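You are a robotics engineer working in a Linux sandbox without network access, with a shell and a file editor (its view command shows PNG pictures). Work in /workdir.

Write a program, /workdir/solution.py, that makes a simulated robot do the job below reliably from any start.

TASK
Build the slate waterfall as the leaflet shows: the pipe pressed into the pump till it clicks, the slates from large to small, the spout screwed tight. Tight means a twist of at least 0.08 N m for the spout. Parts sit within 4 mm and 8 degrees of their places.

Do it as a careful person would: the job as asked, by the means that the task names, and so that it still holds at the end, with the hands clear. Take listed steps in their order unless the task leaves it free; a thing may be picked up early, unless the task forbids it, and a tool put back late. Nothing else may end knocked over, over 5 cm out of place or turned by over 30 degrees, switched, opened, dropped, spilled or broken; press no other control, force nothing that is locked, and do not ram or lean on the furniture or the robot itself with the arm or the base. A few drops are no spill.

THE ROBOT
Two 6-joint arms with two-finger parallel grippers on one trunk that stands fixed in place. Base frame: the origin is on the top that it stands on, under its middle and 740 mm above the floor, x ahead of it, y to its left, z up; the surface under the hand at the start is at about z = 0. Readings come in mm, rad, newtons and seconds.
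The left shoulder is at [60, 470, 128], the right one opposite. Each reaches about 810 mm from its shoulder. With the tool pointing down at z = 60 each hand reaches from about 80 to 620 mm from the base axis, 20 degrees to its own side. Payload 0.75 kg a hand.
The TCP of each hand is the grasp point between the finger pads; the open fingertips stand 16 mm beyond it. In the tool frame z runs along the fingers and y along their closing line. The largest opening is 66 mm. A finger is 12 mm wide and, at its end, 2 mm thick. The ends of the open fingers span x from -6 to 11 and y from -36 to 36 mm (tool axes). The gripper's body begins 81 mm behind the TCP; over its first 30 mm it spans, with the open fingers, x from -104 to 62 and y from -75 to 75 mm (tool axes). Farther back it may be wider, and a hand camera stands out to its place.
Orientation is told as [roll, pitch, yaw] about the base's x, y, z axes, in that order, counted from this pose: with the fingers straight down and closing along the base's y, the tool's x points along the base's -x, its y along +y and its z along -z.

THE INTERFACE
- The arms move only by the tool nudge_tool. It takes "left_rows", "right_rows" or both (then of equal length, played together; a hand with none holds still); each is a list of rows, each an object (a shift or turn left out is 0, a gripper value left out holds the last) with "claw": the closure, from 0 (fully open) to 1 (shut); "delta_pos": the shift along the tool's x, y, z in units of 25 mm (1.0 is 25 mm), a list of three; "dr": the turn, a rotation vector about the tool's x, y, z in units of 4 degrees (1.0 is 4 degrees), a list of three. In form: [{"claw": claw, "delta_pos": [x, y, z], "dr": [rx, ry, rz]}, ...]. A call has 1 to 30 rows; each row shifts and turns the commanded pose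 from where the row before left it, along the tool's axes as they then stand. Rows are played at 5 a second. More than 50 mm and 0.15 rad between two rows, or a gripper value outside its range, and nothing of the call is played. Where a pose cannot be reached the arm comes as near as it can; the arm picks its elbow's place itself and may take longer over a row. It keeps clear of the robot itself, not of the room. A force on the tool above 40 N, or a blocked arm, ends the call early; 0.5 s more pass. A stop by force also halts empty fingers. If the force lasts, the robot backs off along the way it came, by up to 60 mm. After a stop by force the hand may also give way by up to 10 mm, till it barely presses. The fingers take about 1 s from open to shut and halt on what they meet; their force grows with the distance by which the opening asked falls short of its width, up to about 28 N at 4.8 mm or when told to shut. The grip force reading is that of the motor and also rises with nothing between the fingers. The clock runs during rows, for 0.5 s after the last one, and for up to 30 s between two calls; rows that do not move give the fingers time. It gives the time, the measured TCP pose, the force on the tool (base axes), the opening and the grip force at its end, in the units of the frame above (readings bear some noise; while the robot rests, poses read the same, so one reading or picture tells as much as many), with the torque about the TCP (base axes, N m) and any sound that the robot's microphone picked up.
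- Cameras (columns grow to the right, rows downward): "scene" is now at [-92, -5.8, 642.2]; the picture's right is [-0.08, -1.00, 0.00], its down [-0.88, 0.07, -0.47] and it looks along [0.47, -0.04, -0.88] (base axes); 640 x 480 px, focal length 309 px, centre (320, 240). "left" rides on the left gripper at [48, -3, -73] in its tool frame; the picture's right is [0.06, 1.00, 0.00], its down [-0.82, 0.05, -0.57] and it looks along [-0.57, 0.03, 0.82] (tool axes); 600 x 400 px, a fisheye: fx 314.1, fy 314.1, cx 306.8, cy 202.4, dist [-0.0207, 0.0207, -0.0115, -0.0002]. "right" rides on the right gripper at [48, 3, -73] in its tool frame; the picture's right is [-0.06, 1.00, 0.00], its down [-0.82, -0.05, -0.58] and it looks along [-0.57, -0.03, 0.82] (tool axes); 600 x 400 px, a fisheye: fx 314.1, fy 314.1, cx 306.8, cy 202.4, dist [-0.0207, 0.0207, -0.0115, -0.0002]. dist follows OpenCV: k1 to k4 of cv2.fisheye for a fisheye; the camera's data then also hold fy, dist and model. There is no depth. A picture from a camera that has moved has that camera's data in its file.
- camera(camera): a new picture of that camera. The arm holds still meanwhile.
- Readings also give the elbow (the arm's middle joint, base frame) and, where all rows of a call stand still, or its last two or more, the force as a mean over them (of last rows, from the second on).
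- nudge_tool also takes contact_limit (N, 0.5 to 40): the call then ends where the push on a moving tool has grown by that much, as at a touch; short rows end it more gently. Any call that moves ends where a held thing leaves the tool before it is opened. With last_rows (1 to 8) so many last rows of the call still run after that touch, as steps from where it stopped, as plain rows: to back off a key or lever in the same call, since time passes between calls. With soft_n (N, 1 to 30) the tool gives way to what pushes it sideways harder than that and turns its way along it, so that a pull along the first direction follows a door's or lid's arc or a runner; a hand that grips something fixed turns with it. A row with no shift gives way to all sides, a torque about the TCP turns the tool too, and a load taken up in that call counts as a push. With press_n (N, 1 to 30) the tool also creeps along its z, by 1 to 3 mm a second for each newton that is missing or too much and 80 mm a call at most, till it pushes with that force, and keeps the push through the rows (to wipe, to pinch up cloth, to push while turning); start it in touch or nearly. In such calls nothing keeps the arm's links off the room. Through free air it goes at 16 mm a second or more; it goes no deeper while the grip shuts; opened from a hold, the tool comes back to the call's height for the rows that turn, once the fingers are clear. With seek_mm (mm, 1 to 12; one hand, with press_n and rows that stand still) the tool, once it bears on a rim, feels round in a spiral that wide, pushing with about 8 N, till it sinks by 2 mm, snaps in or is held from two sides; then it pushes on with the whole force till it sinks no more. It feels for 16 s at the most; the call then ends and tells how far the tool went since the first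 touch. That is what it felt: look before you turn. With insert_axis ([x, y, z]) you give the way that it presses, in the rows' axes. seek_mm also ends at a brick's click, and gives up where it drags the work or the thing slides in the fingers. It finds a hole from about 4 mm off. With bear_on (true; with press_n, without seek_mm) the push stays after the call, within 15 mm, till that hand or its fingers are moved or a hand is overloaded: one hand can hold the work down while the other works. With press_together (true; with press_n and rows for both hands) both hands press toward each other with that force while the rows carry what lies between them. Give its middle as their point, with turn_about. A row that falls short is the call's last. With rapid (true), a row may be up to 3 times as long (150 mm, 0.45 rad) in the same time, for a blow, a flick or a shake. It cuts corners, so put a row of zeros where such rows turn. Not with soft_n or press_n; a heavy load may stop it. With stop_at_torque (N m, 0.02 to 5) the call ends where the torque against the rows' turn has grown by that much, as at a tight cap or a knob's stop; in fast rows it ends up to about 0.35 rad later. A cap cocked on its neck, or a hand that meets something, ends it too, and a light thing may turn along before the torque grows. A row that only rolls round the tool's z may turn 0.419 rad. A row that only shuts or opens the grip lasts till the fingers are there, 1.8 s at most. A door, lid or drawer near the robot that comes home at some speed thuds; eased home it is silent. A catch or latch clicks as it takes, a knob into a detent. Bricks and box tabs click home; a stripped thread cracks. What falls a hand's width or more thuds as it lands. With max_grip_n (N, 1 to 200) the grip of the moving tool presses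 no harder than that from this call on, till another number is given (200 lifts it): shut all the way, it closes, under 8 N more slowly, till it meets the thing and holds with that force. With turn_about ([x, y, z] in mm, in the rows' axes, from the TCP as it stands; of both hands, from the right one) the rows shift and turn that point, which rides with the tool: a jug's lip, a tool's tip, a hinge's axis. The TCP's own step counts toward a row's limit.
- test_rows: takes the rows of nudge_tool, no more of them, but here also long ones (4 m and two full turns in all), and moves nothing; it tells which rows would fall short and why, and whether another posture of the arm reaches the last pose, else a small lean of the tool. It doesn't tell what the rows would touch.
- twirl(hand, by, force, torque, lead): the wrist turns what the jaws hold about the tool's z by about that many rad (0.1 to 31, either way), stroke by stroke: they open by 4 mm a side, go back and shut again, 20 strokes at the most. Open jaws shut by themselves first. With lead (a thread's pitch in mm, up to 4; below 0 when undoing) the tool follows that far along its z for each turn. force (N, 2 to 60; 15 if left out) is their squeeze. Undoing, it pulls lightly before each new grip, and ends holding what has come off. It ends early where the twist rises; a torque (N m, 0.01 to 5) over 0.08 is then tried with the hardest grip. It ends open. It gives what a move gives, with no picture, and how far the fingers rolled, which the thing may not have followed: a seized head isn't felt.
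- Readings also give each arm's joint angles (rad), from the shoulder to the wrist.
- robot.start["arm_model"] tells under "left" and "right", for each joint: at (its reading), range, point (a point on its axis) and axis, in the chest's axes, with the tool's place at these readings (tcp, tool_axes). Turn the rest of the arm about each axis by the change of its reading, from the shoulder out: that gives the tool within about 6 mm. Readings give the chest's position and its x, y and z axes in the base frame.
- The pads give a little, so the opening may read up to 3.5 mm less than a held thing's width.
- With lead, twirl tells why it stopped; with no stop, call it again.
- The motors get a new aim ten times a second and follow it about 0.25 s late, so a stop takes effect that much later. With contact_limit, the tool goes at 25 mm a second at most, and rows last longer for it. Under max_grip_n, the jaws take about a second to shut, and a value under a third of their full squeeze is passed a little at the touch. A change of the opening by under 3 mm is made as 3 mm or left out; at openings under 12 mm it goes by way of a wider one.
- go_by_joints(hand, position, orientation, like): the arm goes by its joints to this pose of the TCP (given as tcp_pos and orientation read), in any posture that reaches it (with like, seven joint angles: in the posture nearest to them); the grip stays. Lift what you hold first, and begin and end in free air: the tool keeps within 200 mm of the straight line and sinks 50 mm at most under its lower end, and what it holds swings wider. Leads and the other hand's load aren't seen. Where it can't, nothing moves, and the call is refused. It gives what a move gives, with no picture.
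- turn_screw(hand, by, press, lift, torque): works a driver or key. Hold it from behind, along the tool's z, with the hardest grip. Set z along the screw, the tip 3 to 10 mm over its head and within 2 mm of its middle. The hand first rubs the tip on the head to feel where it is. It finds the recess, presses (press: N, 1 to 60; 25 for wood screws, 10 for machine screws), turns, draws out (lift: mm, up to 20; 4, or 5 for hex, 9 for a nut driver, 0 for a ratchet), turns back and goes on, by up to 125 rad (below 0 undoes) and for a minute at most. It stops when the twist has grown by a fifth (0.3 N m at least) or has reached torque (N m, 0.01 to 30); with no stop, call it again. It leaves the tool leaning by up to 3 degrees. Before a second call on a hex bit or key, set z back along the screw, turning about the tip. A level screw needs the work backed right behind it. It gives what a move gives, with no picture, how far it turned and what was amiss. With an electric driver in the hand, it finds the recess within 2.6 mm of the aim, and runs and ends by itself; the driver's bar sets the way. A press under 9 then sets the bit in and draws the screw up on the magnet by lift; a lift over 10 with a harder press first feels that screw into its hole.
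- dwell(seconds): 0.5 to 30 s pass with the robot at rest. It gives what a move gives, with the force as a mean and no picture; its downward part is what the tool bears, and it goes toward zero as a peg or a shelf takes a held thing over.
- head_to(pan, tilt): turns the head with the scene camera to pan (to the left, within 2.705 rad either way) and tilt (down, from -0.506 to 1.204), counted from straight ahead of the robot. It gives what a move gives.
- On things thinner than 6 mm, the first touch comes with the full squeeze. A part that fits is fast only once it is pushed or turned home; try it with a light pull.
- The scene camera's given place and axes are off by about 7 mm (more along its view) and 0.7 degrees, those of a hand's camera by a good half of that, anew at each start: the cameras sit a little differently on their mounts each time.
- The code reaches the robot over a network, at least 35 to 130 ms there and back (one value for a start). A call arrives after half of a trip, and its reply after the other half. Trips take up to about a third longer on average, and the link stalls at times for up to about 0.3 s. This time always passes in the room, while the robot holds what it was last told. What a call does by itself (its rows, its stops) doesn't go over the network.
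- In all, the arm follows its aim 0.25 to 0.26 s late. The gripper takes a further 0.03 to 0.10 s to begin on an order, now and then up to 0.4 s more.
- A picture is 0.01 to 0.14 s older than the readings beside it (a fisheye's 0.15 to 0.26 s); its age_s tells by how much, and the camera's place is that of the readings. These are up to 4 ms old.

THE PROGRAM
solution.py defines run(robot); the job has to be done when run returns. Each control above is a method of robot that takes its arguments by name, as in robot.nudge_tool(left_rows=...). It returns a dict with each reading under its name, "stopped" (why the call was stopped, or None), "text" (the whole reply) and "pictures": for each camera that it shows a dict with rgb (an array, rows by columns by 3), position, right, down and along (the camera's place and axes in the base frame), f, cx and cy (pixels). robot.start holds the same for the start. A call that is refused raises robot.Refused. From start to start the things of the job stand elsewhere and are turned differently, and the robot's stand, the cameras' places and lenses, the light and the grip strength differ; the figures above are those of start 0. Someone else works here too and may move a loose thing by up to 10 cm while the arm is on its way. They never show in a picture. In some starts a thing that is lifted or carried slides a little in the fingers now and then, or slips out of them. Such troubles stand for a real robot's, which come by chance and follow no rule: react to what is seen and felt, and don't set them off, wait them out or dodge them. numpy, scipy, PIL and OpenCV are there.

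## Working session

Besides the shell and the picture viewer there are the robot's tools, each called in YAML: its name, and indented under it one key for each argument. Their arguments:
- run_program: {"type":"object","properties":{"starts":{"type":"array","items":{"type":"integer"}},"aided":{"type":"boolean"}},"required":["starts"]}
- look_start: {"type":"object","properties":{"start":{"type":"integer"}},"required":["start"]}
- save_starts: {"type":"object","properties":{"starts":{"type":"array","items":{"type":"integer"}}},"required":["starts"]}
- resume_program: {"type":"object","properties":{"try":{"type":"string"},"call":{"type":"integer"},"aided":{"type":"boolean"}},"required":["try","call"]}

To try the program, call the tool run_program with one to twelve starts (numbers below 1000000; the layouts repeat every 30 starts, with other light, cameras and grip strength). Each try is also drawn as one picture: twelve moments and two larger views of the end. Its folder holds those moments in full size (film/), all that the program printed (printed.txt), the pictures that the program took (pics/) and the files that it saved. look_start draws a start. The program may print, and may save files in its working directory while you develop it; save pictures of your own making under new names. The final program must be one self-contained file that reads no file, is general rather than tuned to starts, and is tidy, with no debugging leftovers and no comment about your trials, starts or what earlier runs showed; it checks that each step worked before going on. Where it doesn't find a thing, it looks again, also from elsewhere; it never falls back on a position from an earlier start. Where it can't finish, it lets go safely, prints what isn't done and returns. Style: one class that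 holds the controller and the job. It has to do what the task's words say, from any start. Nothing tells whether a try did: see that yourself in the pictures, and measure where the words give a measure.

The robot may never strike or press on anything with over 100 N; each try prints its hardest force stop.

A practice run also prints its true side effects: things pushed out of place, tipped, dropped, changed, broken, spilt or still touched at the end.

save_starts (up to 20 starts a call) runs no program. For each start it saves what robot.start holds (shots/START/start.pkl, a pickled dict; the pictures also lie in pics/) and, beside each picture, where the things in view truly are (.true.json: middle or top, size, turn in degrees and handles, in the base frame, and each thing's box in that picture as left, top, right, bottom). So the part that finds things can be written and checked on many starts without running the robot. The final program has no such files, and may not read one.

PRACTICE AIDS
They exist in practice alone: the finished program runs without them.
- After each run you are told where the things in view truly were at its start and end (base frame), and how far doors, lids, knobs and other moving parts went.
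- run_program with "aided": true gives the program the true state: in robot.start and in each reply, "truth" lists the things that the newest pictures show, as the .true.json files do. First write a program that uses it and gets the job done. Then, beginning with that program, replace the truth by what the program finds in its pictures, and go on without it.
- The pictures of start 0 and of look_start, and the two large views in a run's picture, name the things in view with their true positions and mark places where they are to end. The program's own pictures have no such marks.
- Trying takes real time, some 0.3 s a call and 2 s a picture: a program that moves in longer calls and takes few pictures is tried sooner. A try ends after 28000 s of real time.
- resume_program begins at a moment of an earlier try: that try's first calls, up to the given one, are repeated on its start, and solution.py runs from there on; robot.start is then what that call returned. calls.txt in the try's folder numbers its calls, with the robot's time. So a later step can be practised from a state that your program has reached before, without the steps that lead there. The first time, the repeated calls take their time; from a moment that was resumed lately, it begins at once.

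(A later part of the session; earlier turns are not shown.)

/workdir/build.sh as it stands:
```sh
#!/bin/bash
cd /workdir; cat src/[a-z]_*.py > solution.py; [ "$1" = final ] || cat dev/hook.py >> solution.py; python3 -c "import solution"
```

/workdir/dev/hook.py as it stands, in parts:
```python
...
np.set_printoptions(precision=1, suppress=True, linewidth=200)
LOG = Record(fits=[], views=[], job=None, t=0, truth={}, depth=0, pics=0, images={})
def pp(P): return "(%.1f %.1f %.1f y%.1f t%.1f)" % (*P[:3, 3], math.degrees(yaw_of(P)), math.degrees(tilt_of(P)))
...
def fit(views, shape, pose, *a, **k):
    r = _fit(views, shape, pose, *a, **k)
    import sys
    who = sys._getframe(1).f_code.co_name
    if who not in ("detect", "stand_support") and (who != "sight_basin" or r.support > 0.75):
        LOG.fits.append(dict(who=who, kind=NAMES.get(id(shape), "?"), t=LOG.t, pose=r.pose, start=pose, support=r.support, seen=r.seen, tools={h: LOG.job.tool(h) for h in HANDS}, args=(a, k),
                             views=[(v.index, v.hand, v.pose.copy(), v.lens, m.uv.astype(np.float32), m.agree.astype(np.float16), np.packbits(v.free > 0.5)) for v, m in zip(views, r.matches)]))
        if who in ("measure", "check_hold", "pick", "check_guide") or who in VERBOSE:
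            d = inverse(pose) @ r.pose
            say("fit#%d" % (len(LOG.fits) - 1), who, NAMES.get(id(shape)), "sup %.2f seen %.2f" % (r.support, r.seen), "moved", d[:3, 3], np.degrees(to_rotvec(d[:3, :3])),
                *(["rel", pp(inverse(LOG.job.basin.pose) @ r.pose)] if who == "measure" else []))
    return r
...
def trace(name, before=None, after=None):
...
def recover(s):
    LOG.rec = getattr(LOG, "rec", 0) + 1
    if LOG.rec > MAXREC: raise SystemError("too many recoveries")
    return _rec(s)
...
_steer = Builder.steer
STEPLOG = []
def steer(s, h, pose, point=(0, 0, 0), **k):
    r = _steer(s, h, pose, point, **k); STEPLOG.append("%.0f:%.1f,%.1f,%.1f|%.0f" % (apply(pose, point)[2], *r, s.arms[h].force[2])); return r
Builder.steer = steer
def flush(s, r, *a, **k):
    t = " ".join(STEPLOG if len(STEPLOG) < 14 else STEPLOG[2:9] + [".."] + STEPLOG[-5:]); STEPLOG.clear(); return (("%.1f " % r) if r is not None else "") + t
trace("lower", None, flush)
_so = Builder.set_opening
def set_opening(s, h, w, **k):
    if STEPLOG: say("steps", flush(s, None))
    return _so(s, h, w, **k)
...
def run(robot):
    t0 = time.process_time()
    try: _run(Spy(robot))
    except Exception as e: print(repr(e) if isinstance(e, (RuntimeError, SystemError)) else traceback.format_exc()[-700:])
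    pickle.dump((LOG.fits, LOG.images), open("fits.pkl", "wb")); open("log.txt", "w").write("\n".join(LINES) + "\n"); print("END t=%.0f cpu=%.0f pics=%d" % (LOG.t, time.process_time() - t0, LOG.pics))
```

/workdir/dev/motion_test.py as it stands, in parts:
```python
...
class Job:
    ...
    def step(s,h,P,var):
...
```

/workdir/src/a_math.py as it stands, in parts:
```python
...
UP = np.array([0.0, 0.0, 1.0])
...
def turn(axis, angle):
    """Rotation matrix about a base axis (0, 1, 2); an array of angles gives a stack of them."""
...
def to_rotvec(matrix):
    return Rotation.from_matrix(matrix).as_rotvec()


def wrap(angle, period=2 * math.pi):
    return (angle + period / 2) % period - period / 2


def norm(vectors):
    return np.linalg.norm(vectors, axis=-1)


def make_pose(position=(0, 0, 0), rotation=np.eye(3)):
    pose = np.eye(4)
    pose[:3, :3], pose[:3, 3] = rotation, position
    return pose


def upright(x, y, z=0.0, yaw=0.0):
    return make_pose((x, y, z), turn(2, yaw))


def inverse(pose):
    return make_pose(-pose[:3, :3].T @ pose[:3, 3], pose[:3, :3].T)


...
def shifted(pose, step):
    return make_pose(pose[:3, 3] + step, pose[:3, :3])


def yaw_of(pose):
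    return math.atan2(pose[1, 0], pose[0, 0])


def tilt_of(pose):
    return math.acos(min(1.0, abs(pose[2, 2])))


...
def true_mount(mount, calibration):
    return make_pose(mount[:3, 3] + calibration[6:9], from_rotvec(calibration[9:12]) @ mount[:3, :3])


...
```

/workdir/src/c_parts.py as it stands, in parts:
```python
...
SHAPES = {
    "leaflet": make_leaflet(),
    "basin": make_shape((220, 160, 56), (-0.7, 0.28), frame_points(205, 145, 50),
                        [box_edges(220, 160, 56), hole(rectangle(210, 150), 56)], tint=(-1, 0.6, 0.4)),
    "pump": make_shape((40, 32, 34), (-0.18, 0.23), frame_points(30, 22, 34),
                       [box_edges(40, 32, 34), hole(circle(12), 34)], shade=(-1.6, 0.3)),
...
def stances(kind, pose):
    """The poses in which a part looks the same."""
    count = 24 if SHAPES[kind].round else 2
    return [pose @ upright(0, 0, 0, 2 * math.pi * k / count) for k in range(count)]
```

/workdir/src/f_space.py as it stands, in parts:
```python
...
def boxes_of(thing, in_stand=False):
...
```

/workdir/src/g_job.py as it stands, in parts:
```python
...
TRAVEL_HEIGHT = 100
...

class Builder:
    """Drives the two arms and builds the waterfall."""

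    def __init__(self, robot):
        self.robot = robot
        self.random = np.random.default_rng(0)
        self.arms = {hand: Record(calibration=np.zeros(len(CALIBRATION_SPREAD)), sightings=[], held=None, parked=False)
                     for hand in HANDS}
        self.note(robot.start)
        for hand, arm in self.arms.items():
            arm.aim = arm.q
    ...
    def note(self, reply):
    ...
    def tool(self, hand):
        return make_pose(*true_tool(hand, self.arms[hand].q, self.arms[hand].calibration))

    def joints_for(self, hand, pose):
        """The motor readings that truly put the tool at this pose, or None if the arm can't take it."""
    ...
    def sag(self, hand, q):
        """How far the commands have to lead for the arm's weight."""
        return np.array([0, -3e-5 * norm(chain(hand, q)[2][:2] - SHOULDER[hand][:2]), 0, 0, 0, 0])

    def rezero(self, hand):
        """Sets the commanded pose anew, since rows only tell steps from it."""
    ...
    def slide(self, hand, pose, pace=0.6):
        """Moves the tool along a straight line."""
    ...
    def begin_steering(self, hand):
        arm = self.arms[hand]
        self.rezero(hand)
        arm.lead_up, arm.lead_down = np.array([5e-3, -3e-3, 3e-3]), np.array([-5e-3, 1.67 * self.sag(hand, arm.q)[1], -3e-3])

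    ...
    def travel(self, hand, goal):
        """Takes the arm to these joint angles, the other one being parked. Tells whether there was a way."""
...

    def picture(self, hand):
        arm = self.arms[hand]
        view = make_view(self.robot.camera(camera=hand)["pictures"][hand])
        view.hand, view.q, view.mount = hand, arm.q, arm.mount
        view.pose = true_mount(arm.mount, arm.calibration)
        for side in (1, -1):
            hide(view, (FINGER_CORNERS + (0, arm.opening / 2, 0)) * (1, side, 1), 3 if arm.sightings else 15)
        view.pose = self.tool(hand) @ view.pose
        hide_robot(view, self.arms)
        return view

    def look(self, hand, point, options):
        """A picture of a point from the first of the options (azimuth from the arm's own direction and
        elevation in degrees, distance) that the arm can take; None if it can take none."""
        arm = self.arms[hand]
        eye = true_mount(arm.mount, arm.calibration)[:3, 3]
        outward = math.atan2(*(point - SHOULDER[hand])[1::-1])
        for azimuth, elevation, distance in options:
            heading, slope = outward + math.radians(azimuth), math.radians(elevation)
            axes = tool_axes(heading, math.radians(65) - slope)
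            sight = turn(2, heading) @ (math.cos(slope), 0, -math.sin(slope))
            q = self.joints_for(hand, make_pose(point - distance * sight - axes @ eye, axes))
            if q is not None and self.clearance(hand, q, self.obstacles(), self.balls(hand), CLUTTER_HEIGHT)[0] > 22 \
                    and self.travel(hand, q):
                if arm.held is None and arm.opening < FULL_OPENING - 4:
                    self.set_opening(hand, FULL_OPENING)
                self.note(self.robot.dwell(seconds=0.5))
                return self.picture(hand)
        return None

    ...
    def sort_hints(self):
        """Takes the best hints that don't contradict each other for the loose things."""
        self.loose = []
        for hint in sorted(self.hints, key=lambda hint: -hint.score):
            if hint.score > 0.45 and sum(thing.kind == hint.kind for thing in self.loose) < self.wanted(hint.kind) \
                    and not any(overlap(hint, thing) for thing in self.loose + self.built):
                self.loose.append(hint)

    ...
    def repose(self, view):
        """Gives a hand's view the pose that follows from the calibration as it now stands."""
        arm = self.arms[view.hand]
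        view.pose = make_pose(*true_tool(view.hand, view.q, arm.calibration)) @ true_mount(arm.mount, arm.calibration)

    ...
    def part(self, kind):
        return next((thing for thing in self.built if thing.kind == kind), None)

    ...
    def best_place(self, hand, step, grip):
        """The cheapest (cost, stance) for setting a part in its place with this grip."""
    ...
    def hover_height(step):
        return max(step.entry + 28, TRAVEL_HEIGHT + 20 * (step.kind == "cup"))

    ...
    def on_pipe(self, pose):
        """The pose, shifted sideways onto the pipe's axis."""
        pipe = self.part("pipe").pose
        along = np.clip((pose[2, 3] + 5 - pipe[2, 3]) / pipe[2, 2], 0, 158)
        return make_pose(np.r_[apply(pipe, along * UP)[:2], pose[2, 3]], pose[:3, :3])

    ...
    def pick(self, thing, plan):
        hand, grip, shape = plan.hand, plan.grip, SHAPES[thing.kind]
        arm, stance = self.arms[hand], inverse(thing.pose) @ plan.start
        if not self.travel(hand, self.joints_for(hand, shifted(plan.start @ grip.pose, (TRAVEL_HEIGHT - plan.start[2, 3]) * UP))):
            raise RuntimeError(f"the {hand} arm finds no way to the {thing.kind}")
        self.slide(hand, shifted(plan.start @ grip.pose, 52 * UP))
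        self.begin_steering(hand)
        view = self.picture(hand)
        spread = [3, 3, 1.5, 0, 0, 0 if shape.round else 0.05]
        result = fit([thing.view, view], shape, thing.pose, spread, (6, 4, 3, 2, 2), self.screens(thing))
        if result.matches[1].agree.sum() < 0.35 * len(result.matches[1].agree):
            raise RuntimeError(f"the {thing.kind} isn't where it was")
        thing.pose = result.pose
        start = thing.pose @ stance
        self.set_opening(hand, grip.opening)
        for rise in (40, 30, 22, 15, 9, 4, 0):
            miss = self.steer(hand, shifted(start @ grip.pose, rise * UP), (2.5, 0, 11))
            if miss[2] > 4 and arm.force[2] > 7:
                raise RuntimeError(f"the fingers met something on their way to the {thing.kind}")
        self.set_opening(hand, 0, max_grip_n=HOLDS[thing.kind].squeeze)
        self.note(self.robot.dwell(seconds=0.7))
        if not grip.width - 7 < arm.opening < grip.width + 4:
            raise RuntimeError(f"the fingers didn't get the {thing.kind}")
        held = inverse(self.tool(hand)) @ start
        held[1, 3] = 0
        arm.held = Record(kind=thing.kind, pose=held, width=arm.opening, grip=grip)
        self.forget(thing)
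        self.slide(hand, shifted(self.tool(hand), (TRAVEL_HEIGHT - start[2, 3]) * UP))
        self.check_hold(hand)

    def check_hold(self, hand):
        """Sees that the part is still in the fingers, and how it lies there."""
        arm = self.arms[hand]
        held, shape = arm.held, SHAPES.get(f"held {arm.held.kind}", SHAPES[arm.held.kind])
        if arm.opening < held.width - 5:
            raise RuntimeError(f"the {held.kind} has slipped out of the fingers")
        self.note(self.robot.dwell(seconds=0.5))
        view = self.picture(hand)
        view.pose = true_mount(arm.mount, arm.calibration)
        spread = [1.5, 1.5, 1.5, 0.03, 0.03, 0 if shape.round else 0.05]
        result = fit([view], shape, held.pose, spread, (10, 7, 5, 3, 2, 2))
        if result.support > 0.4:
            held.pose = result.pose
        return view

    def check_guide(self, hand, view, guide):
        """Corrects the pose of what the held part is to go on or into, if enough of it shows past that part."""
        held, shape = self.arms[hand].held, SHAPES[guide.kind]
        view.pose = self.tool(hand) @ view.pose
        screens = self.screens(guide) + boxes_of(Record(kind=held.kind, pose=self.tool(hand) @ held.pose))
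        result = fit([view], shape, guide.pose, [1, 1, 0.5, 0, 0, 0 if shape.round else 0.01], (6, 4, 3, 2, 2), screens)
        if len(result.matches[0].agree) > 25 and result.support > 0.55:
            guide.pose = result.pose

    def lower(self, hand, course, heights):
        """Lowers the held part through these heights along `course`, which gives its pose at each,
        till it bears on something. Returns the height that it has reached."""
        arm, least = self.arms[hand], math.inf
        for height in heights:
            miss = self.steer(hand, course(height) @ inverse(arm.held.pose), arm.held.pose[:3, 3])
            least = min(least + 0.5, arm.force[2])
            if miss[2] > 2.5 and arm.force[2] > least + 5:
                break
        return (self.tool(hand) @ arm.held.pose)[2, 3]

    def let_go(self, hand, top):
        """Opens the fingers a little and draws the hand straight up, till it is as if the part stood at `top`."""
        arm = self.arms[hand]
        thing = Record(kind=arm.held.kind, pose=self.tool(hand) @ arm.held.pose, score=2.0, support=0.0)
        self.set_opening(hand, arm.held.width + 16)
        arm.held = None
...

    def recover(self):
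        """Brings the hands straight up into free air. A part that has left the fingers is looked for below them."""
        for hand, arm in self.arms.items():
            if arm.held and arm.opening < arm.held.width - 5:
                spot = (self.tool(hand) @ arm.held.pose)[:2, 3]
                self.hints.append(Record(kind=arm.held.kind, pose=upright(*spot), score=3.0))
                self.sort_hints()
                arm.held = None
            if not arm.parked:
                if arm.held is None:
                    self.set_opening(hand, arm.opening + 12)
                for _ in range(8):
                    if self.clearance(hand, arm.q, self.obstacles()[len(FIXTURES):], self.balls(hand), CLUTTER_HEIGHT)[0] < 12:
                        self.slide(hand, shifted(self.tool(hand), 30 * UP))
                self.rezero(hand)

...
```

View /workdir/view/a.png

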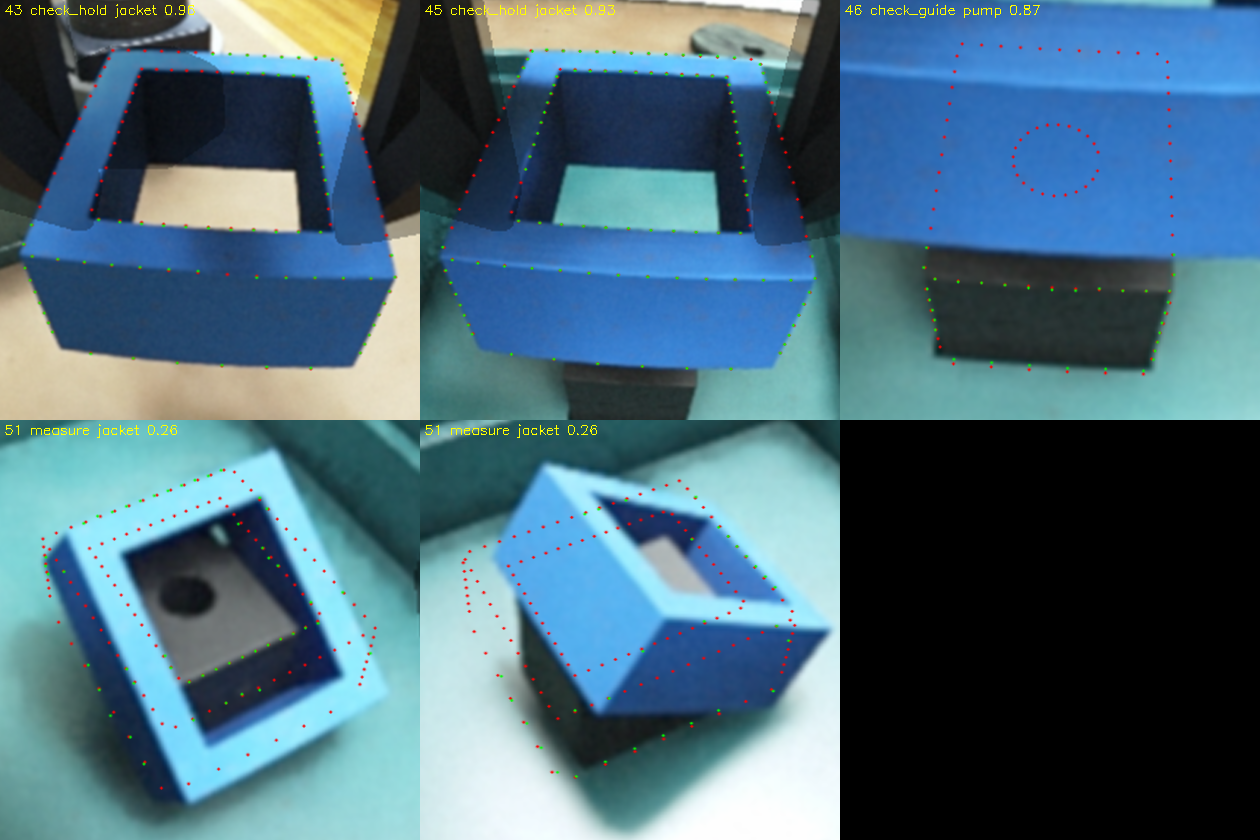

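```bash
cd /workdir && python3 - <<'E'
p='src/g_job.py'; s=open(p).read()
a=s.index('    def check_hold(self, hand):'); b=s.index('    def recover(self):')
s=s[:a]+'''    def check_hold(self, hand):
        """Sees that the part is still in the fingers, and how it lies there: it may have slid, or swung between them."""
        arm = self.arms[hand]
        held, shape = arm.held, SHAPES.get(f"held {arm.held.kind}", SHAPES[arm.held.kind])
        if arm.opening < held.width - 5:
            raise RuntimeError(f"the {held.kind} has slipped out of the fingers")
        view = self.picture(hand)
        view.pose = true_mount(arm.mount, arm.calibration)
        spread = [2, 2, 2, 0.05, 0.05, 0 if shape.round else 0.05]
        best = fit([view], shape, held.pose, spread, (10, 7, 5, 3, 2, 2))
        for slip in SLIPS if best.support < held.support - 0.12 else ():
            result = fit([view], shape, slip @ held.pose, spread, (10, 7, 5, 3, 2, 2))
            if result.support > best.support + 0.04 and result.seen > 0.6 * best.seen:
                best = result
        if best.support > 0.4:
            held.pose, held.support = best.pose, best.support
        return view

    def held_pose(self, hand):
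        return self.tool(hand) @ self.arms[hand].held.pose

    def check_guide(self, hand, view, guide):
        """Corrects the pose of what the held part is to go on or into, if enough of it shows past that part."""
        shape = SHAPES[guide.kind]
        self.repose(view)
        screens = self.screens(guide) + boxes_of(Record(kind=self.arms[hand].held.kind, pose=self.held_pose(hand)))
        result = fit([view], shape, guide.pose, [1, 1, 0.5, 0, 0, 0 if shape.round else 0.01], (6, 4, 3, 2, 2), screens)
        if len(result.matches[0].agree) > 25 and result.support > 0.55:
            guide.pose = result.pose

    def steer_held(self, hand, pose):
        held = self.arms[hand].held
        return self.steer(hand, pose @ inverse(held.pose), held.pose[:3, 3])

    def lower(self, hand, course, heights):
        """Lowers the held part through these heights along `course`, which gives its pose at each.
        Tells whether it has come to bear on something."""
        arm, least = self.arms[hand], math.inf
        for height in heights:
            least = min(least + 0.5, arm.force[2])
            if self.steer_held(hand, course(height))[2] > 2.5 and arm.force[2] > least + 5:
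                return True
        return False

    def centre(self, hand, pose):
        """Corrects the held part's place in free air, till it is right."""
        for _ in range(7):
            miss = self.steer_held(hand, pose)
            if norm(miss[:2]) < 0.45 and abs(miss[2]) < 1.5:
                break

    def feel(self, hand, force):
        """Lets the held part, which bears on a rim, feel round for its opening and go in. Returns the reply's text."""
        arm = self.arms[hand]
        reply = self.note(self.robot.nudge_tool(**{f"{hand}_rows": [{}] * 3}, press_n=force, seek_mm=3,
                                                insert_axis=(self.tool(hand)[:3, :3].T @ -UP).tolist()))
        arm.aim = arm.q + self.sag(hand, arm.q)
        self.rezero(hand)
        return reply["text"]

    def let_go(self, hand, top):
        """Opens the fingers a little and draws the hand straight up, till it is as if the part stood at `top`."""
        arm = self.arms[hand]
        thing = Record(kind=arm.held.kind, pose=self.held_pose(hand), score=2.0, support=0.0)
        self.set_opening(hand, arm.held.width + 16)
        arm.held = None
        self.slide(hand, shifted(self.tool(hand), (top - thing.pose[2, 3]) * UP))
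        return thing

    def carry(self, hand, pose):
        arm = self.arms[hand]
        if not self.travel(hand, self.joints_for(hand, pose @ inverse(arm.held.pose))):
            raise RuntimeError(f"the {hand} arm finds no way with the {arm.held.kind}")
        self.begin_steering(hand)
        return self.check_hold(hand)

    def put_down(self, hand, pose):
        """Sets the held part on the table, where it becomes a loose thing."""
        def course(height):
            return shifted(pose, height * UP)

        self.carry(hand, course(TRAVEL_HEIGHT))
        self.slide(hand, course(30) @ inverse(self.arms[hand].held.pose))
        self.lower(hand, course, [20, 12, 6, 2, -1, -4])
        thing = self.let_go(hand, TRAVEL_HEIGHT)
        thing.pose = upright(*thing.pose[:2, 3], 0, yaw_of(thing.pose))
        self.hints.append(thing)
        self.sort_hints()

    def insert(self, hand, step, goal, offset):
        """Takes the held part from just over its guide down to its seat. Tells whether it got there."""
        def course(height):
            pose = shifted(goal, (height - goal[2, 3]) * UP)
            return shifted(self.on_pipe(pose) if step.guide == "pipe" else pose, offset)

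        seat = goal[2, 3]
        self.lower(hand, course, step.entry + np.array([20, 14, 9, 5]))
        self.centre(hand, course(step.entry + 2.5))
        caught = self.lower(hand, course, step.entry - np.array([0.5, 3, 5.5]))
        self.check_hold(hand)
        if step.kind == "pipe":
            self.feel(hand, 28)
        elif step.entry - seat > 8:
            if caught or tilt_of(self.held_pose(hand)) > 0.05:
                return False
            self.lower(hand, course, np.r_[np.arange(step.entry - 9, seat + 3, -5), seat + 1, seat - 2, seat - 5])
        else:
            self.lower(hand, course, [] if caught else [seat - 2, seat - 5])
        self.check_hold(hand)
        pose = self.held_pose(hand)
        if step.kind == "deck" and (pose[2, 3] > seat + 2.5 or tilt_of(pose) > 0.03):
            self.feel(hand, 5)
            self.check_hold(hand)
            pose = self.held_pose(hand)
        return pose[2, 3] < seat + 2.5 and tilt_of(pose) < 0.06 or step.kind == "spout"

    def place(self, hand, step):
        arm, top = self.arms[hand], self.hover_height(step)
        goal = self.best_place(hand, step, arm.held.grip)[1]
        view = self.carry(hand, shifted(goal, (top - goal[2, 3]) * UP))
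        for offset in ENTRY_OFFSETS:
            if self.held_pose(hand)[2, 3] > step.entry + 45 or offset is not ENTRY_OFFSETS[0]:
                self.slide(hand, shifted(goal, (step.entry + 30 - goal[2, 3]) * UP) @ inverse(arm.held.pose))
                view = self.check_hold(hand)
            self.check_guide(hand, view, self.part(step.guide))
            goal = min(stances(step.kind, self.goal(step)), key=lambda pose: abs(wrap(yaw_of(pose) - yaw_of(goal))))
            if self.insert(hand, step, goal, offset):
                break
            self.slide(hand, shifted(self.tool(hand), (step.entry + 25 - self.held_pose(hand)[2, 3]) * UP))
        else:
            raise RuntimeError(f"the {step.kind} doesn't go into its place")
        if step.kind == "spout":
            self.note(self.robot.twirl(hand=hand, by=31, force=15, torque=0.12, lead=1.5))
            arm.aim = arm.q + self.sag(hand, arm.q)
        self.built.append(self.let_go(hand, top))
        self.sort_hints()

'''+s[b:]
s=s.replace("arm.held = Record(kind=thing.kind, pose=held, width=arm.opening, grip=grip)","arm.held = Record(kind=thing.kind, pose=held, width=arm.opening, grip=grip, support=0.7)")
s=s.replace('''

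class Builder:''','''ENTRY_OFFSETS = [np.array([x, y, 0.0]) for x, y in ((0, 0), (0, 0), (1, 0), (-1, 0), (0, 1), (0, -1))]
SLIPS = [upright(x, 0, 8 + z) @ make_pose(rotation=turn(1, swing)) @ upright(0, 0, -8) for x, z, swing in (
    (0, 0, 0.12), (0, 0, -0.12), (0, 0, 0.26), (0, 0, -0.26), (5, 0, 0), (-5, 0, 0), (0, 5, 0), (0, -4, 0))]


class Builder:''')
s=s.replace('''    def picture(self, hand):
        arm = self.arms[hand]
''','''    def picture(self, hand):
        arm = self.arms[hand]
        self.note(self.robot.dwell(seconds=0.5))
''').replace('''                self.note(self.robot.dwell(seconds=0.5))
                return self.picture(hand)''','''                return self.picture(hand)''')
open(p,'w').write(s)
p='dev/hook.py'; s=open(p).read()
s=s.replace('''    r = _steer(s, h, pose, point, **k); STEPLOG''','''    a = s.arms[h]; rec = dict(t=LOG.t, hand=h, aim0=a.aim.copy(), q0=a.q.copy(), wanted=s.joints_for(h, pose), held=a.held and a.held.kind, up=a.lead_up.copy(), down=a.lead_down.copy())
    r = _steer(s, h, pose, point, **k); rec.update(aim=a.aim.copy(), q=a.q.copy(), miss=r, force=a.force); LOG.steps.append(rec); STEPLOG''')
s=s.replace("LOG = Record(fits=[],","LOG = Record(steps=[], fits=[],")
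s=s.replace('''open("fits.pkl", "wb"));''','''open("fits.pkl", "wb")); pickle.dump(LOG.steps, open("steps.pkl", "wb"));''')
s=s.replace('''return (("%.1f " % r) if r is not None else "") + t''','''return ("CONTACT " if r else "") + t''')
s=s.replace('''trace("lower", None, flush)''','''trace("lower", None, flush); trace("centre", None, flush)
trace("insert", None, lambda s, r, h, st, g, o: "%s rel %s" % (r, pp(inverse(g) @ s.held_pose(h))))
def _hold_text(s, r, h):
    d = inverse(LOG.before) @ s.arms[h].held.pose
    return "#%d sup %.2f moved %s %s at %s w%.1f" % (len(LOG.fits) - 1, s.arms[h].held.support, d[:3, 3], np.degrees(to_rotvec(d[:3, :3])), pp(s.held_pose(h)), s.arms[h].opening)
_ch = Builder.check_hold
def check_hold(s, h):
    LOG.before = s.arms[h].held.pose; return _ch(s, h)
Builder.check_hold = check_hold
trace("check_hold", None, _hold_text)''')
s=s.replace('''if who in ("measure", "check_hold", "pick", "check_guide")''','''if who in ("measure", "pick", "check_guide")''')
open(p,'w').write(s)
E
./build.sh
```

```text
(no output)
```

run_program:
  starts: [60]
  aided: true

```text
start 60: the program ran to its end; ended at 318 s after 226 calls; force stops 0; side effects: fall pipe is still touched; picture: runs/022_start60/film.png
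truly, at the start (base frame, mm): waterfall basin middle [178.0, 9.0, 28.0], turned 2.0 degrees; cordless pump middle [396.0, 75.0, 17.0], turned -100.0 degrees; filter jacket middle [35.0, 168.0, 13.0], turned -119.0 degrees; basin deck middle [334.0, 295.0, 11.0], turned -90.0 degrees; largest slate middle [189.0, -203.0, 5.0], turned -84.0 degrees; spacer middle [347.0, -129.0, 7.0], turned -92.0 degrees; large slate middle [414.0, -182.0, 5.0], turned -84.0 degrees; spacer middle [355.0, -453.0, 7.0], turned 47.0 degrees; middle slate middle [386.0, -47.0, 5.0], turned 47.0 degrees; spacer middle [357.0, -303.0, 7.0], turned -123.0 degrees; small slate middle [31.0, -131.0, 5.0], turned -117.0 degrees; spacer middle [438.0, -363.0, 7.0], turned -86.0 degrees; smallest slate middle [276.0, -313.0, 5.0], turned 160.0 degrees; plant cup middle [161.0, -342.0, 33.0], turned -166.0 degrees; plant cup middle [349.0, -509.0, 33.0], turned -8.0 degrees; riser pipe middle [158.0, 322.0, 84.0], turned -101.0 degrees
truly, at the end (base frame, mm): waterfall basin middle [178.0, 9.0, 28.0], turned 2.0 degrees; cordless pump middle [177.0, 9.0, 23.0], turned 2.0 degrees; filter jacket middle [177.0, 8.0, 25.0], turned 2.0 degrees; basin deck middle [334.0, 295.0, 11.0], turned -90.0 degrees; largest slate middle [189.0, -203.0, 5.0], turned -84.0 degrees; spacer middle [347.0, -129.0, 7.0], turned -92.0 degrees; large slate middle [414.0, -182.0, 5.0], turned -84.0 degrees; spacer middle [355.0, -453.0, 7.0], turned 47.0 degrees; middle slate middle [386.0, -47.0, 5.0], turned 47.0 degrees; spacer middle [357.0, -303.0, 7.0], turned -123.0 degrees; small slate middle [31.0, -131.0, 5.0], turned -117.0 degrees; spacer middle [438.0, -363.0, 7.0], turned -86.0 degrees; smallest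 slate middle [276.0, -313.0, 5.0], turned 160.0 degrees; plant cup middle [161.0, -342.0, 33.0], turned -166.0 degrees; plant cup middle [349.0, -509.0, 33.0], turned -8.0 degrees; riser pipe middle [160.0, 321.0, 84.0], turned -101.0 degrees
SystemError('too many recoveries')
END t=318 cpu=11 pics=38
```

```bash
cd /workdir && W=250 ./lg 022 | sed -n '/== pipe/,$p' | head -70
```

```text
 222 install ======== pipe
 228 confirm -> True left pipe (156.3 322.5 5.0 y0.0 t0.0) 1.85 #68 true riser pipe [158.0, 322.0, 84.0] y-101
 228 pick pipe left lean 26 w 12 cost 3.4 from (156.3 322.5 5.0 y-105.0 t0.0) to (177.6 10.5 26.0 y-72.8 t0.0)
 238 fit#69 pick pipe sup 0.88 seen 0.89 moved [ 0.2 -0.1 -0.3] [0. 0. 0.]
 245 TROUBLE in pick the fingers met something on their way to the pipe
 245 recover 
 245 steps 83:-2.1,1.4,-0.5|2 73:-1.2,0.5,-0.9|1 65:-0.3,-0.5,-0.1|1 58:1.0,-0.1,1.1|1 52:3.3,-5.2,5.8|16
 265 confirm -> True left pipe (158.0 322.1 4.7 y0.0 t0.0) 1.83 #71 true riser pipe [159.0, 321.0, 84.0] y-101
 265 pick pipe left lean 26 w 12 cost 3.9 from (158.0 322.1 4.7 y75.0 t0.0) to (177.6 10.5 26.0 y-72.8 t0.0)
 273 fit#72 pick pipe sup 0.87 seen 0.94 moved [-0.8  0.3  0.3] [0. 0. 0.]
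 283 TROUBLE in pick the fingers met something on their way to the pipe
 283 recover 
 283 steps 83:-1.1,1.4,-0.4|1 73:0.1,-0.3,0.5|1 65:-0.1,0.3,-0.1|2 58:-0.0,-0.2,0.2|2 52:0.0,-0.5,0.1|1 47:0.7,-0.1,1.5|10 43:1.8,-0.3,5.2|29
 301 confirm -> True left pipe (157.4 322.8 5.0 y0.0 t0.0) 1.90 #74 true riser pipe [159.0, 321.0, 84.0] y-102
 301 pick pipe left lean 26 w 12 cost 4.4 from (157.4 322.8 5.0 y75.0 t0.0) to (177.6 10.5 26.0 y-72.8 t0.0)
 309 fit#75 pick pipe sup 0.91 seen 0.94 moved [ 0.1  0.1 -0.1] [0. 0. 0.]
 318 TROUBLE in pick the fingers met something on their way to the pipe
 318 recover 
```

View /workdir/runs/022_start60/film.png

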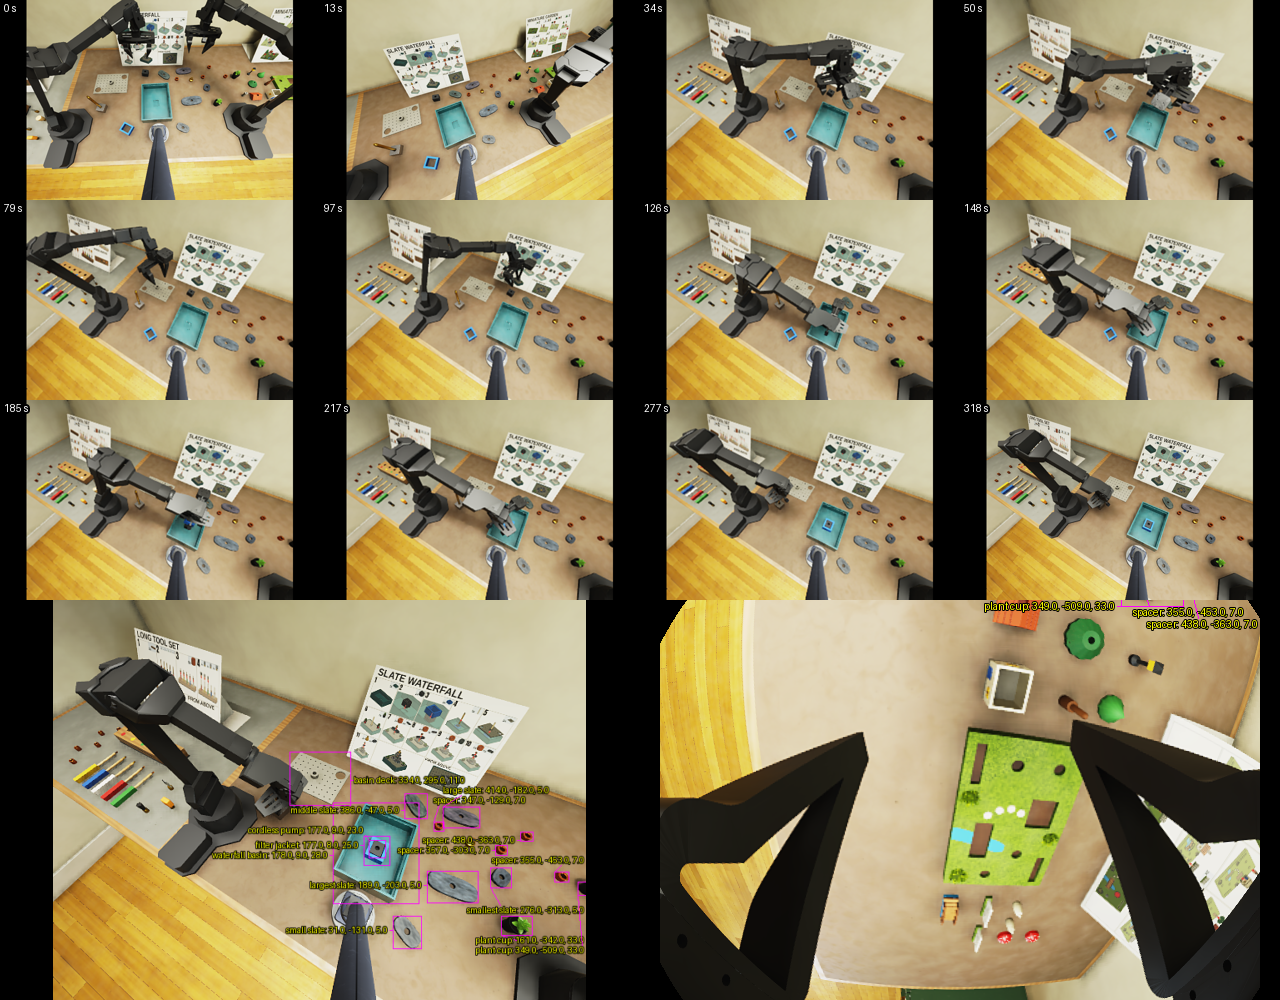

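```bash
cd /workdir && W=250 ./lg 022 | sed -n '1,/== pipe/p' | cut -c1-220; ls dev view
```

```text
  18 survey -> leaflets [array([490.9,  21.8]), array([ 486.1, -912.4])] jacket(41,169)0.98 largest(197,-210)0.98 smallest(285,-321)0.95 large(428,-190)0.95 deck(345,296)0.94 middle(400,-52)0.93 pipe(168,327)0.92 spacer(
  79 calibrated left [0.28, 0.28, 0.26, 0.29, 0.29, 0.23, 0.29, 0.36, 0.4] [ 0.2  0.  -0.2  0.7  1.3 -1.5] [-0.1  0.9  0.1]
  89 inspect -> left basin (178.3 11.2 -0.0 y1.9 t0.0) true waterfall basin [178.0, 9.0, 28.0] y2
  89 install ======== pump
  94 confirm -> True left pump (396.0 78.0 0.0 y80.1 t0.0) 1.83 #33 true cordless pump [396.0, 75.0, 17.0] y-100
  94 pick pump left lean 24 w 32 cost 2.8 from (396.0 78.0 0.0 y-99.9 t0.0) to (178.3 11.2 6.0 y1.9 t0.0)
 101 fit#34 pick pump sup 0.77 seen 0.97 moved [ 0.3  0.1 -0.7] [0.  0.  0.6]
 108 steps 60:-1.9,1.4,-3.6|2 50:-0.8,-0.3,-0.6|2 42:-0.1,0.2,0.0|3 35:0.6,0.1,-0.5|2 29:0.2,-0.4,0.6|2 24:-0.7,-0.3,-0.6|2 20:0.4,0.3,-0.6|1
 114 check_hold -> #35 sup 0.85 moved [-0.6  0.   0.9] [-0.2  0.1  0.1] at (393.9 83.5 84.1 y-99.6 t2.2) w31.6
 114 pick -> width 31.6
 114 place left
 121 check_hold -> #36 sup 0.78 moved [-0.1  0.1 -0.2] [ 0.3 -0.2  0.1] at (178.6 12.6 99.6 y2.0 t0.1) w31.6
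 124 check_hold -> #37 sup 0.88 moved [-0.1 -0.   0.2] [ 0.  -0.1 -0.1] at (177.3 12.1 43.5 y1.9 t0.2) w31.6
 124 fit#38 check_guide basin sup 0.95 seen 0.27 moved [-0.2  0.9 -0.1] [ 0.  0. -0.]
 128 lower -> 32:-0.5,2.4,-3.3|1 26:0.8,1.1,-1.4|1 21:0.3,-0.3,0.3|1 17:-0.4,-0.6,0.2|1
 133 centre -> 14:0.4,0.7,-1.2|1 14:0.1,1.8,-2.2|0 14:-0.1,1.1,-3.0|-1 14:0.3,2.0,-2.3|-2 14:-0.1,0.9,-2.1|-2 14:-0.1,0.5,-1.3|-3 14:0.0,-0.4,-1.1|-2
 136 lower -> 12:0.1,-0.9,2.1|-2 9:0.2,-0.6,0.3|2 6:-0.3,0.3,0.7|1
 137 check_hold -> #39 sup 0.78 moved [-0.3 -0.1  0.1] [-0.2  0.3 -0. ] at (177.5 12.3 7.0 y1.8 t0.6) w31.6
 139 lower -> CONTACT 4:-0.2,-0.1,2.1|2 1:0.0,-0.7,4.9|10
 140 check_hold -> #40 sup 0.75 moved [-0.1  0.   0.1] [-0.1  0.2  0. ] at (177.9 11.3 6.0 y2.1 t0.2) w31.6
 140 insert -> True rel (-0.1 -0.8 0.0 y0.2 t0.2)
 154 fit#44 measure pump sup 0.91 seen 1.00 moved [-0.1  0.7  0.1] [ 0.7 -0.1 -0.1] rel (-0.2 -0.1 6.3 y0.1 t0.5)
 154 inspect -> left basin (178.4 11.2 -0.0 y2.1 t0.0) true waterfall basin [178.0, 9.0, 28.0] y2
 154 install ======== jacket
 158 confirm -> True left jacket (35.2 168.7 0.0 y61.7 t0.0) 1.98 #46 true filter jacket [35.0, 168.0, 13.0] y-119
 158 pick jacket left lean 18 w 50 cost 1.6 from (35.2 168.7 0.0 y-118.3 t0.0) to (178.2 10.8 12.0 y2.2 t0.0)
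 165 fit#47 pick jacket sup 0.98 seen 0.97 moved [0.5 0.2 0.3] [0. 0. 0.]
 172 steps 54:-0.9,2.5,-1.2|2 44:-0.7,0.4,0.6|3 36:0.7,-0.1,-0.8|2 29:1.3,-0.2,0.0|3 23:-0.3,-0.7,0.1|2 18:0.9,-0.2,-0.7|2 14:-1.2,-0.2,0.6|2
 178 check_hold -> #48 sup 0.95 moved [-0.1 -0.2  0. ] [ 0.3 -0.1 -0.4] at (34.6 176.0 91.2 y-118.6 t1.1) w49.5
 178 pick -> width 49.5
 178 place left
 186 check_hold -> #49 sup 0.95 moved [-0.1 -0.1  0. ] [-0.2 -0.2  0.2] at (174.4 14.6 98.5 y1.9 t0.5) w49.5
 189 check_hold -> #50 sup 0.96 moved [ 0.   0.  -0.1] [-0.  0. -0.] at (174.9 10.7 71.8 y1.5 t0.2) w49.5
 189 fit#51 check_guide pump sup 0.52 seen 0.37 moved [ 0.2 -0.4 -0. ] [0. 0. 0.]
 193 lower -> 60:-0.7,1.4,-4.2|1 54:0.5,0.8,-0.3|2 49:1.2,-0.5,-0.8|2 45:0.1,0.2,-0.1|2
 198 centre -> 43:-0.2,2.2,-2.0|0 43:-0.2,1.8,-2.2|0 43:-0.1,2.0,-1.7|-1 43:0.0,0.7,-1.1|-1 43:0.3,-1.8,0.7|1 43:-0.1,-2.3,0.4|1 43:0.7,-0.2,-1.5|-0
 201 lower -> 40:-0.4,0.9,-0.2|1 37:-0.6,-0.1,1.0|1 34:-0.8,0.3,-1.0|3
 202 check_hold -> #52 sup 0.93 moved [ 0.1 -0.   0. ] [-0.1 -0.1  0. ] at (178.0 11.3 32.5 y2.1 t0.4) w49.5
 208 lower -> CONTACT 31:0.4,0.1,0.1|0 26:0.3,0.1,1.6|2 21:0.0,-0.3,0.3|1 16:-0.4,0.7,-1.3|1 13:-0.2,1.1,-0.5|2 10:-0.4,-1.2,2.3|3 7:-0.3,-1.2,4.8|10
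 209 check_hold -> #61 sup 0.77 moved [0.2 0.1 0.1] [ 0.3 -0.6  0. ] at (178.4 9.7 11.9 y2.2 t0.5) w49.5
 209 insert -> True rel (0.1 -1.1 -0.1 y0.1 t0.5)
 222 fit#65 measure pump sup 0.83 seen 0.73 moved [-0.7 -0.5  0.3] [-0.5  0.5 -0. ] rel (-0.9 -0.6 6.6 y0.1 t0.5)
 222 fit#66 measure jacket sup 0.95 seen 1.00 moved [-0.5 -0.2  0.5] [-0.6  0.5 -0.2] rel (-0.6 -1.6 12.4 y-0.0 t0.5)
 222 inspect -> left basin (178.1 11.1 0.0 y2.1 t0.0) true waterfall basin [178.0, 9.0, 28.0] y2
 222 install ======== pipe
dev:
base_explore.py
basinfits.pkl
cal1.pkl
cal2.pkl
cal3.pkl
collect.py
fitm.py
fitm2.py
hook.py
kin.py
kin0.py
lib.py
lst.py
mont.py
motion_test.py
ov.py
pnpdeck.py
scan.py
shapes0.py
showlog.py
t1.py
t10.py
t11.py
t12.py
t13.py
t14.py
t15.py
t16.py
t17.py
t18.py
t19.py
t2.py
t20.py
t21.py
t22.py
t3.py
t30.py
t4.py
t5.py
t5b.py
t6.py
t7.py
t8.py
t9.py
views.pkl

view:
a.png
b.png
```

```bash
cd /workdir && for r in 016 017 018; do echo == $r; W=260 ./lg $r "pick (deck|largest|pipe) |lower ->|measure pipe|REPLY" | sed -n '/pick pipe/,$p'; done 2>/dev/null | head -50
```

```text
== 016
 202 pick pipe left lean 18 w 12 cost 0.4 from (169.3 320.6 5.0 y-60.0 t0.0) to (177.7 10.8 24.0 y-72.6 t0.0)
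 208 fit#43 pick pipe sup 0.53 seen 0.96 moved [ 2.5 -0.4 -0.6] [0. 0. 0.]
 237 lower -> 38.6 60:-0.4,3.5,-4.2|2 54:0.0,-1.5,1.3|1 49:0.8,0.4,-0.2|1 45:-0.5,-0.1,0.9|1 42:0.3,-0.5,-1.4|1 39:0.2,-0.4,-0.6|2 34:1.1,-2.3,4.5|6 29:0.2,-5.2,9.6|12
 254 REPLY nudge_tool None ['the left tool went since the first touch: [-6.7, 0.0, -2.5]']
 268 fit#49 measure pipe sup 0.22 seen 0.92 moved [-0.9 -3.9  1.3] [-1.5  0.4  0. ] rel (-10.9 -3.3 37.1 y-75.2 t1.4)
 274 pick deck left lean 18 w 28 cost 4.3 from (332.6 296.9 0.0 y-89.6 t0.0) to (171.0 7.4 45.0 y2.1 t0.0)
 280 fit#51 pick deck sup 0.92 seen 0.77 moved [-0.   0.2 -0.8] [0. 0. 0.]
 306 lower -> 183.4 202:1.1,2.2,-2.1|1 196:0.7,0.4,-1.5|0 191:-0.3,-0.8,-6.6|0 187:-0.6,-0.7,-2.2|0 184:-0.1,0.5,-0.1|0 181:0.3,-0.2,2.7|4 176:1.9,-0.4,7.4|10
 323 REPLY nudge_tool None ['the left tool went since the first touch: [-1.6, 1.8, 0.3]']
 338 fit#57 measure pipe sup 0.00 seen 0.00 moved [ 0.  0. -0.] [-0. -0.  0.] rel (-6.9 -3.2 35.8 y-75.2 t0.6)
 392 fit#79 measure pipe sup 0.00 seen 0.00 moved [ 0.  0. -0.] [-0. -0. -0.] rel (-6.9 -3.2 35.8 y-75.2 t0.6)
== 017
 206 pick pipe left lean 0 w 12 cost 0.2 from (156.1 322.9 5.0 y-60.0 t0.0) to (177.5 11.0 24.0 y-73.2 t0.0)
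 212 fit#43 pick pipe sup 0.76 seen 1.00 moved [ 0.5 -0.1 -0.8] [0. 0. 0.]
 242 lower -> 37.2 60:-0.7,5.1,-6.8|1 54:0.8,-0.6,0.4|1 49:0.7,-0.4,0.6|1 45:0.5,-0.2,-0.8|1 42:-1.0,0.6,-0.0|1 39:-0.8,-0.2,-1.0|2 34:-0.7,0.0,3.6|1 29:1.6,-4.4,8.2|13
 258 REPLY nudge_tool None ['the left tool went since the first touch: [-4.1, 3.5, -2.4]']
 273 fit#49 measure pipe sup 0.15 seen 1.00 moved [ 1.6 -1.9 -2. ] [-0.6 -0.7 -0. ] rel (-4.1 1.0 33.1 y-74.8 t0.6)
 278 pick deck left lean 18 w 28 cost 3.5 from (332.6 297.2 0.0 y-89.4 t0.0) to (175.1 14.1 45.0 y-177.8 t0.0)
 284 fit#51 pick deck sup 0.98 seen 0.81 moved [ 0.2  0.2 -0.3] [0. 0. 0.]
 331 lower -> 50.5 202:0.6,2.0,-4.9|2 196:-0.9,-0.1,-2.0|0 191:-0.1,-0.6,-0.9|1 187:-1.3,-0.5,-1.3|-1 184:0.6,0.0,-0.2|-0 181:0.3,0.5,-1.9|0 176:0.5,0.3,1.0|0 171:0.1,-0.2,-0.3|1 166:-0.0,-0.4,-0.7|-0 161:-0.1,-0.0,-0.3|0 156:-0.2,0.1,2.0|0 151:-0.8,-0.4,-0.5|
 341 REPLY nudge_tool stopped in row 3 (left hand): it sank and bears again, or is held from two sides; the commanded pose is now the measured one ['the left tool went since the first touch: [3.4, -2.0, -5.4]']
 357 fit#57 measure pipe sup 0.16 seen 1.00 moved [ 4.6  2.  -0.8] [ 0.1 -1.6  0. ] rel (0.4 -0.8 34.3 y-74.9 t1.5)
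 460 lower -> 0.9 20:-0.6,-2.1,-5.6|2 12:-1.0,-0.1,-1.0|2 6:0.4,1.4,0.6|2 2:0.2,0.3,2.7|1 -1:0.7,0.5,2.1|4 -4:1.0,2.1,4.9|5
 516 lower -> 23.4 71:1.0,2.3,-3.3|1 65:-0.2,0.6,-0.1|1 60:-0.2,-0.9,-0.3|1 56:-0.2,-0.4,0.9|2 53:-0.8,0.6,-1.1|2 50:-1.0,0.0,1.4|1 45:1.2,0.1,-1.9|1 40:1.1,0.9,-0.0|2 35:-0.8,-1.4,-0.4|1 30:-0.9,-0.1,0.4|0 25:0.2,0.6,-1.3|2 22:0.4,0.4,1.7|3 19:0.4,-1.3,4.4|8
 529 fit#93 measure pipe sup 0.15 seen 1.00 moved [ 4.2  1.6 -1.5] [-0.1 -1.3  0. ] rel (-0.1 -0.6 33.6 y-74.9 t1.1)
 583 lower -> -0.6 20:-0.1,-0.4,-6.2|1 12:-0.3,-1.2,-8.2|-1 6:-1.3,0.1,-1.1|-1 2:-0.7,-0.6,-2.5|-0 -1:-0.3,-0.4,0.7|-1 -4:0.2,0.1,3.4|2
 639 lower -> 23.6 71:0.3,0.2,-3.6|1 65:1.0,-0.2,-0.0|0 60:-0.4,-0.2,-1.8|1 56:-0.5,0.4,-0.8|1 53:-0.1,0.2,0.6|0 50:0.7,-0.0,0.3|2 45:-1.3,0.2,-0.9|2 40:-0.4,-0.7,0.6|2 35:0.3,-0.6,-0.2|2 30:-0.4,0.3,0.2|2 25:-0.2,-0.4,0.1|1 22:-0.0,-0.4,1.8|4 19:-0.1,-0.7,4.6
 656 REPLY nudge_tool None ['the left tool went since the first touch: [1.6, -1.3, -2.5]']
 672 fit#111 measure pipe sup 0.17 seen 1.00 moved [ 1.  -0.2 -1.1] [0.2 0.1 0. ] rel (-2.7 2.0 34.0 y-74.8 t0.6)
 696 fit#123 measure pipe sup 0.12 seen 1.00 moved [3.4 2.6 0.1] [ 1.1 -0.8 -0. ] rel (0.6 0.4 35.1 y-74.9 t1.5)
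 696 pick largest slate right lean 24 w 56 cost 3.0 from (189.4 -199.9 0.0 y-82.2 t0.0) to (174.9 14.0 66.0 y2.0 t0.0)
 703 fit#126 pick largest slate sup 0.89 seen 0.89 moved [0.1 0.9 0.7] [ 0.   0.  -1.6]
 747 lower -> 68.2 202:-0.1,-0.4,-4.7|-2 196:0.0,-0.2,-5.5|-0 191:-0.1,0.2,-3.1|0 187:-0.3,-0.6,-0.0|1 184:0.0,-0.5,2.8|-1 181:-0.0,0.5,-0.7|-1 176:0.2,0.3,-2.9|-1 171:-0.2,-0.4,1.0|1 166:-0.2,0.1,-1.7|-0 161:-0.6,0.0,4.0|-0 156:0.2,-0.6,0.2|1 151:0.8,0.5,-0.5
 761 fit#132 measure pipe sup 0.14 seen 0.93 moved [ 1.3 -0.9  0. ] [-0.2  0.  -0. ] rel (-3.3 1.6 35.1 y-74.8 t0.2)
== 018
```

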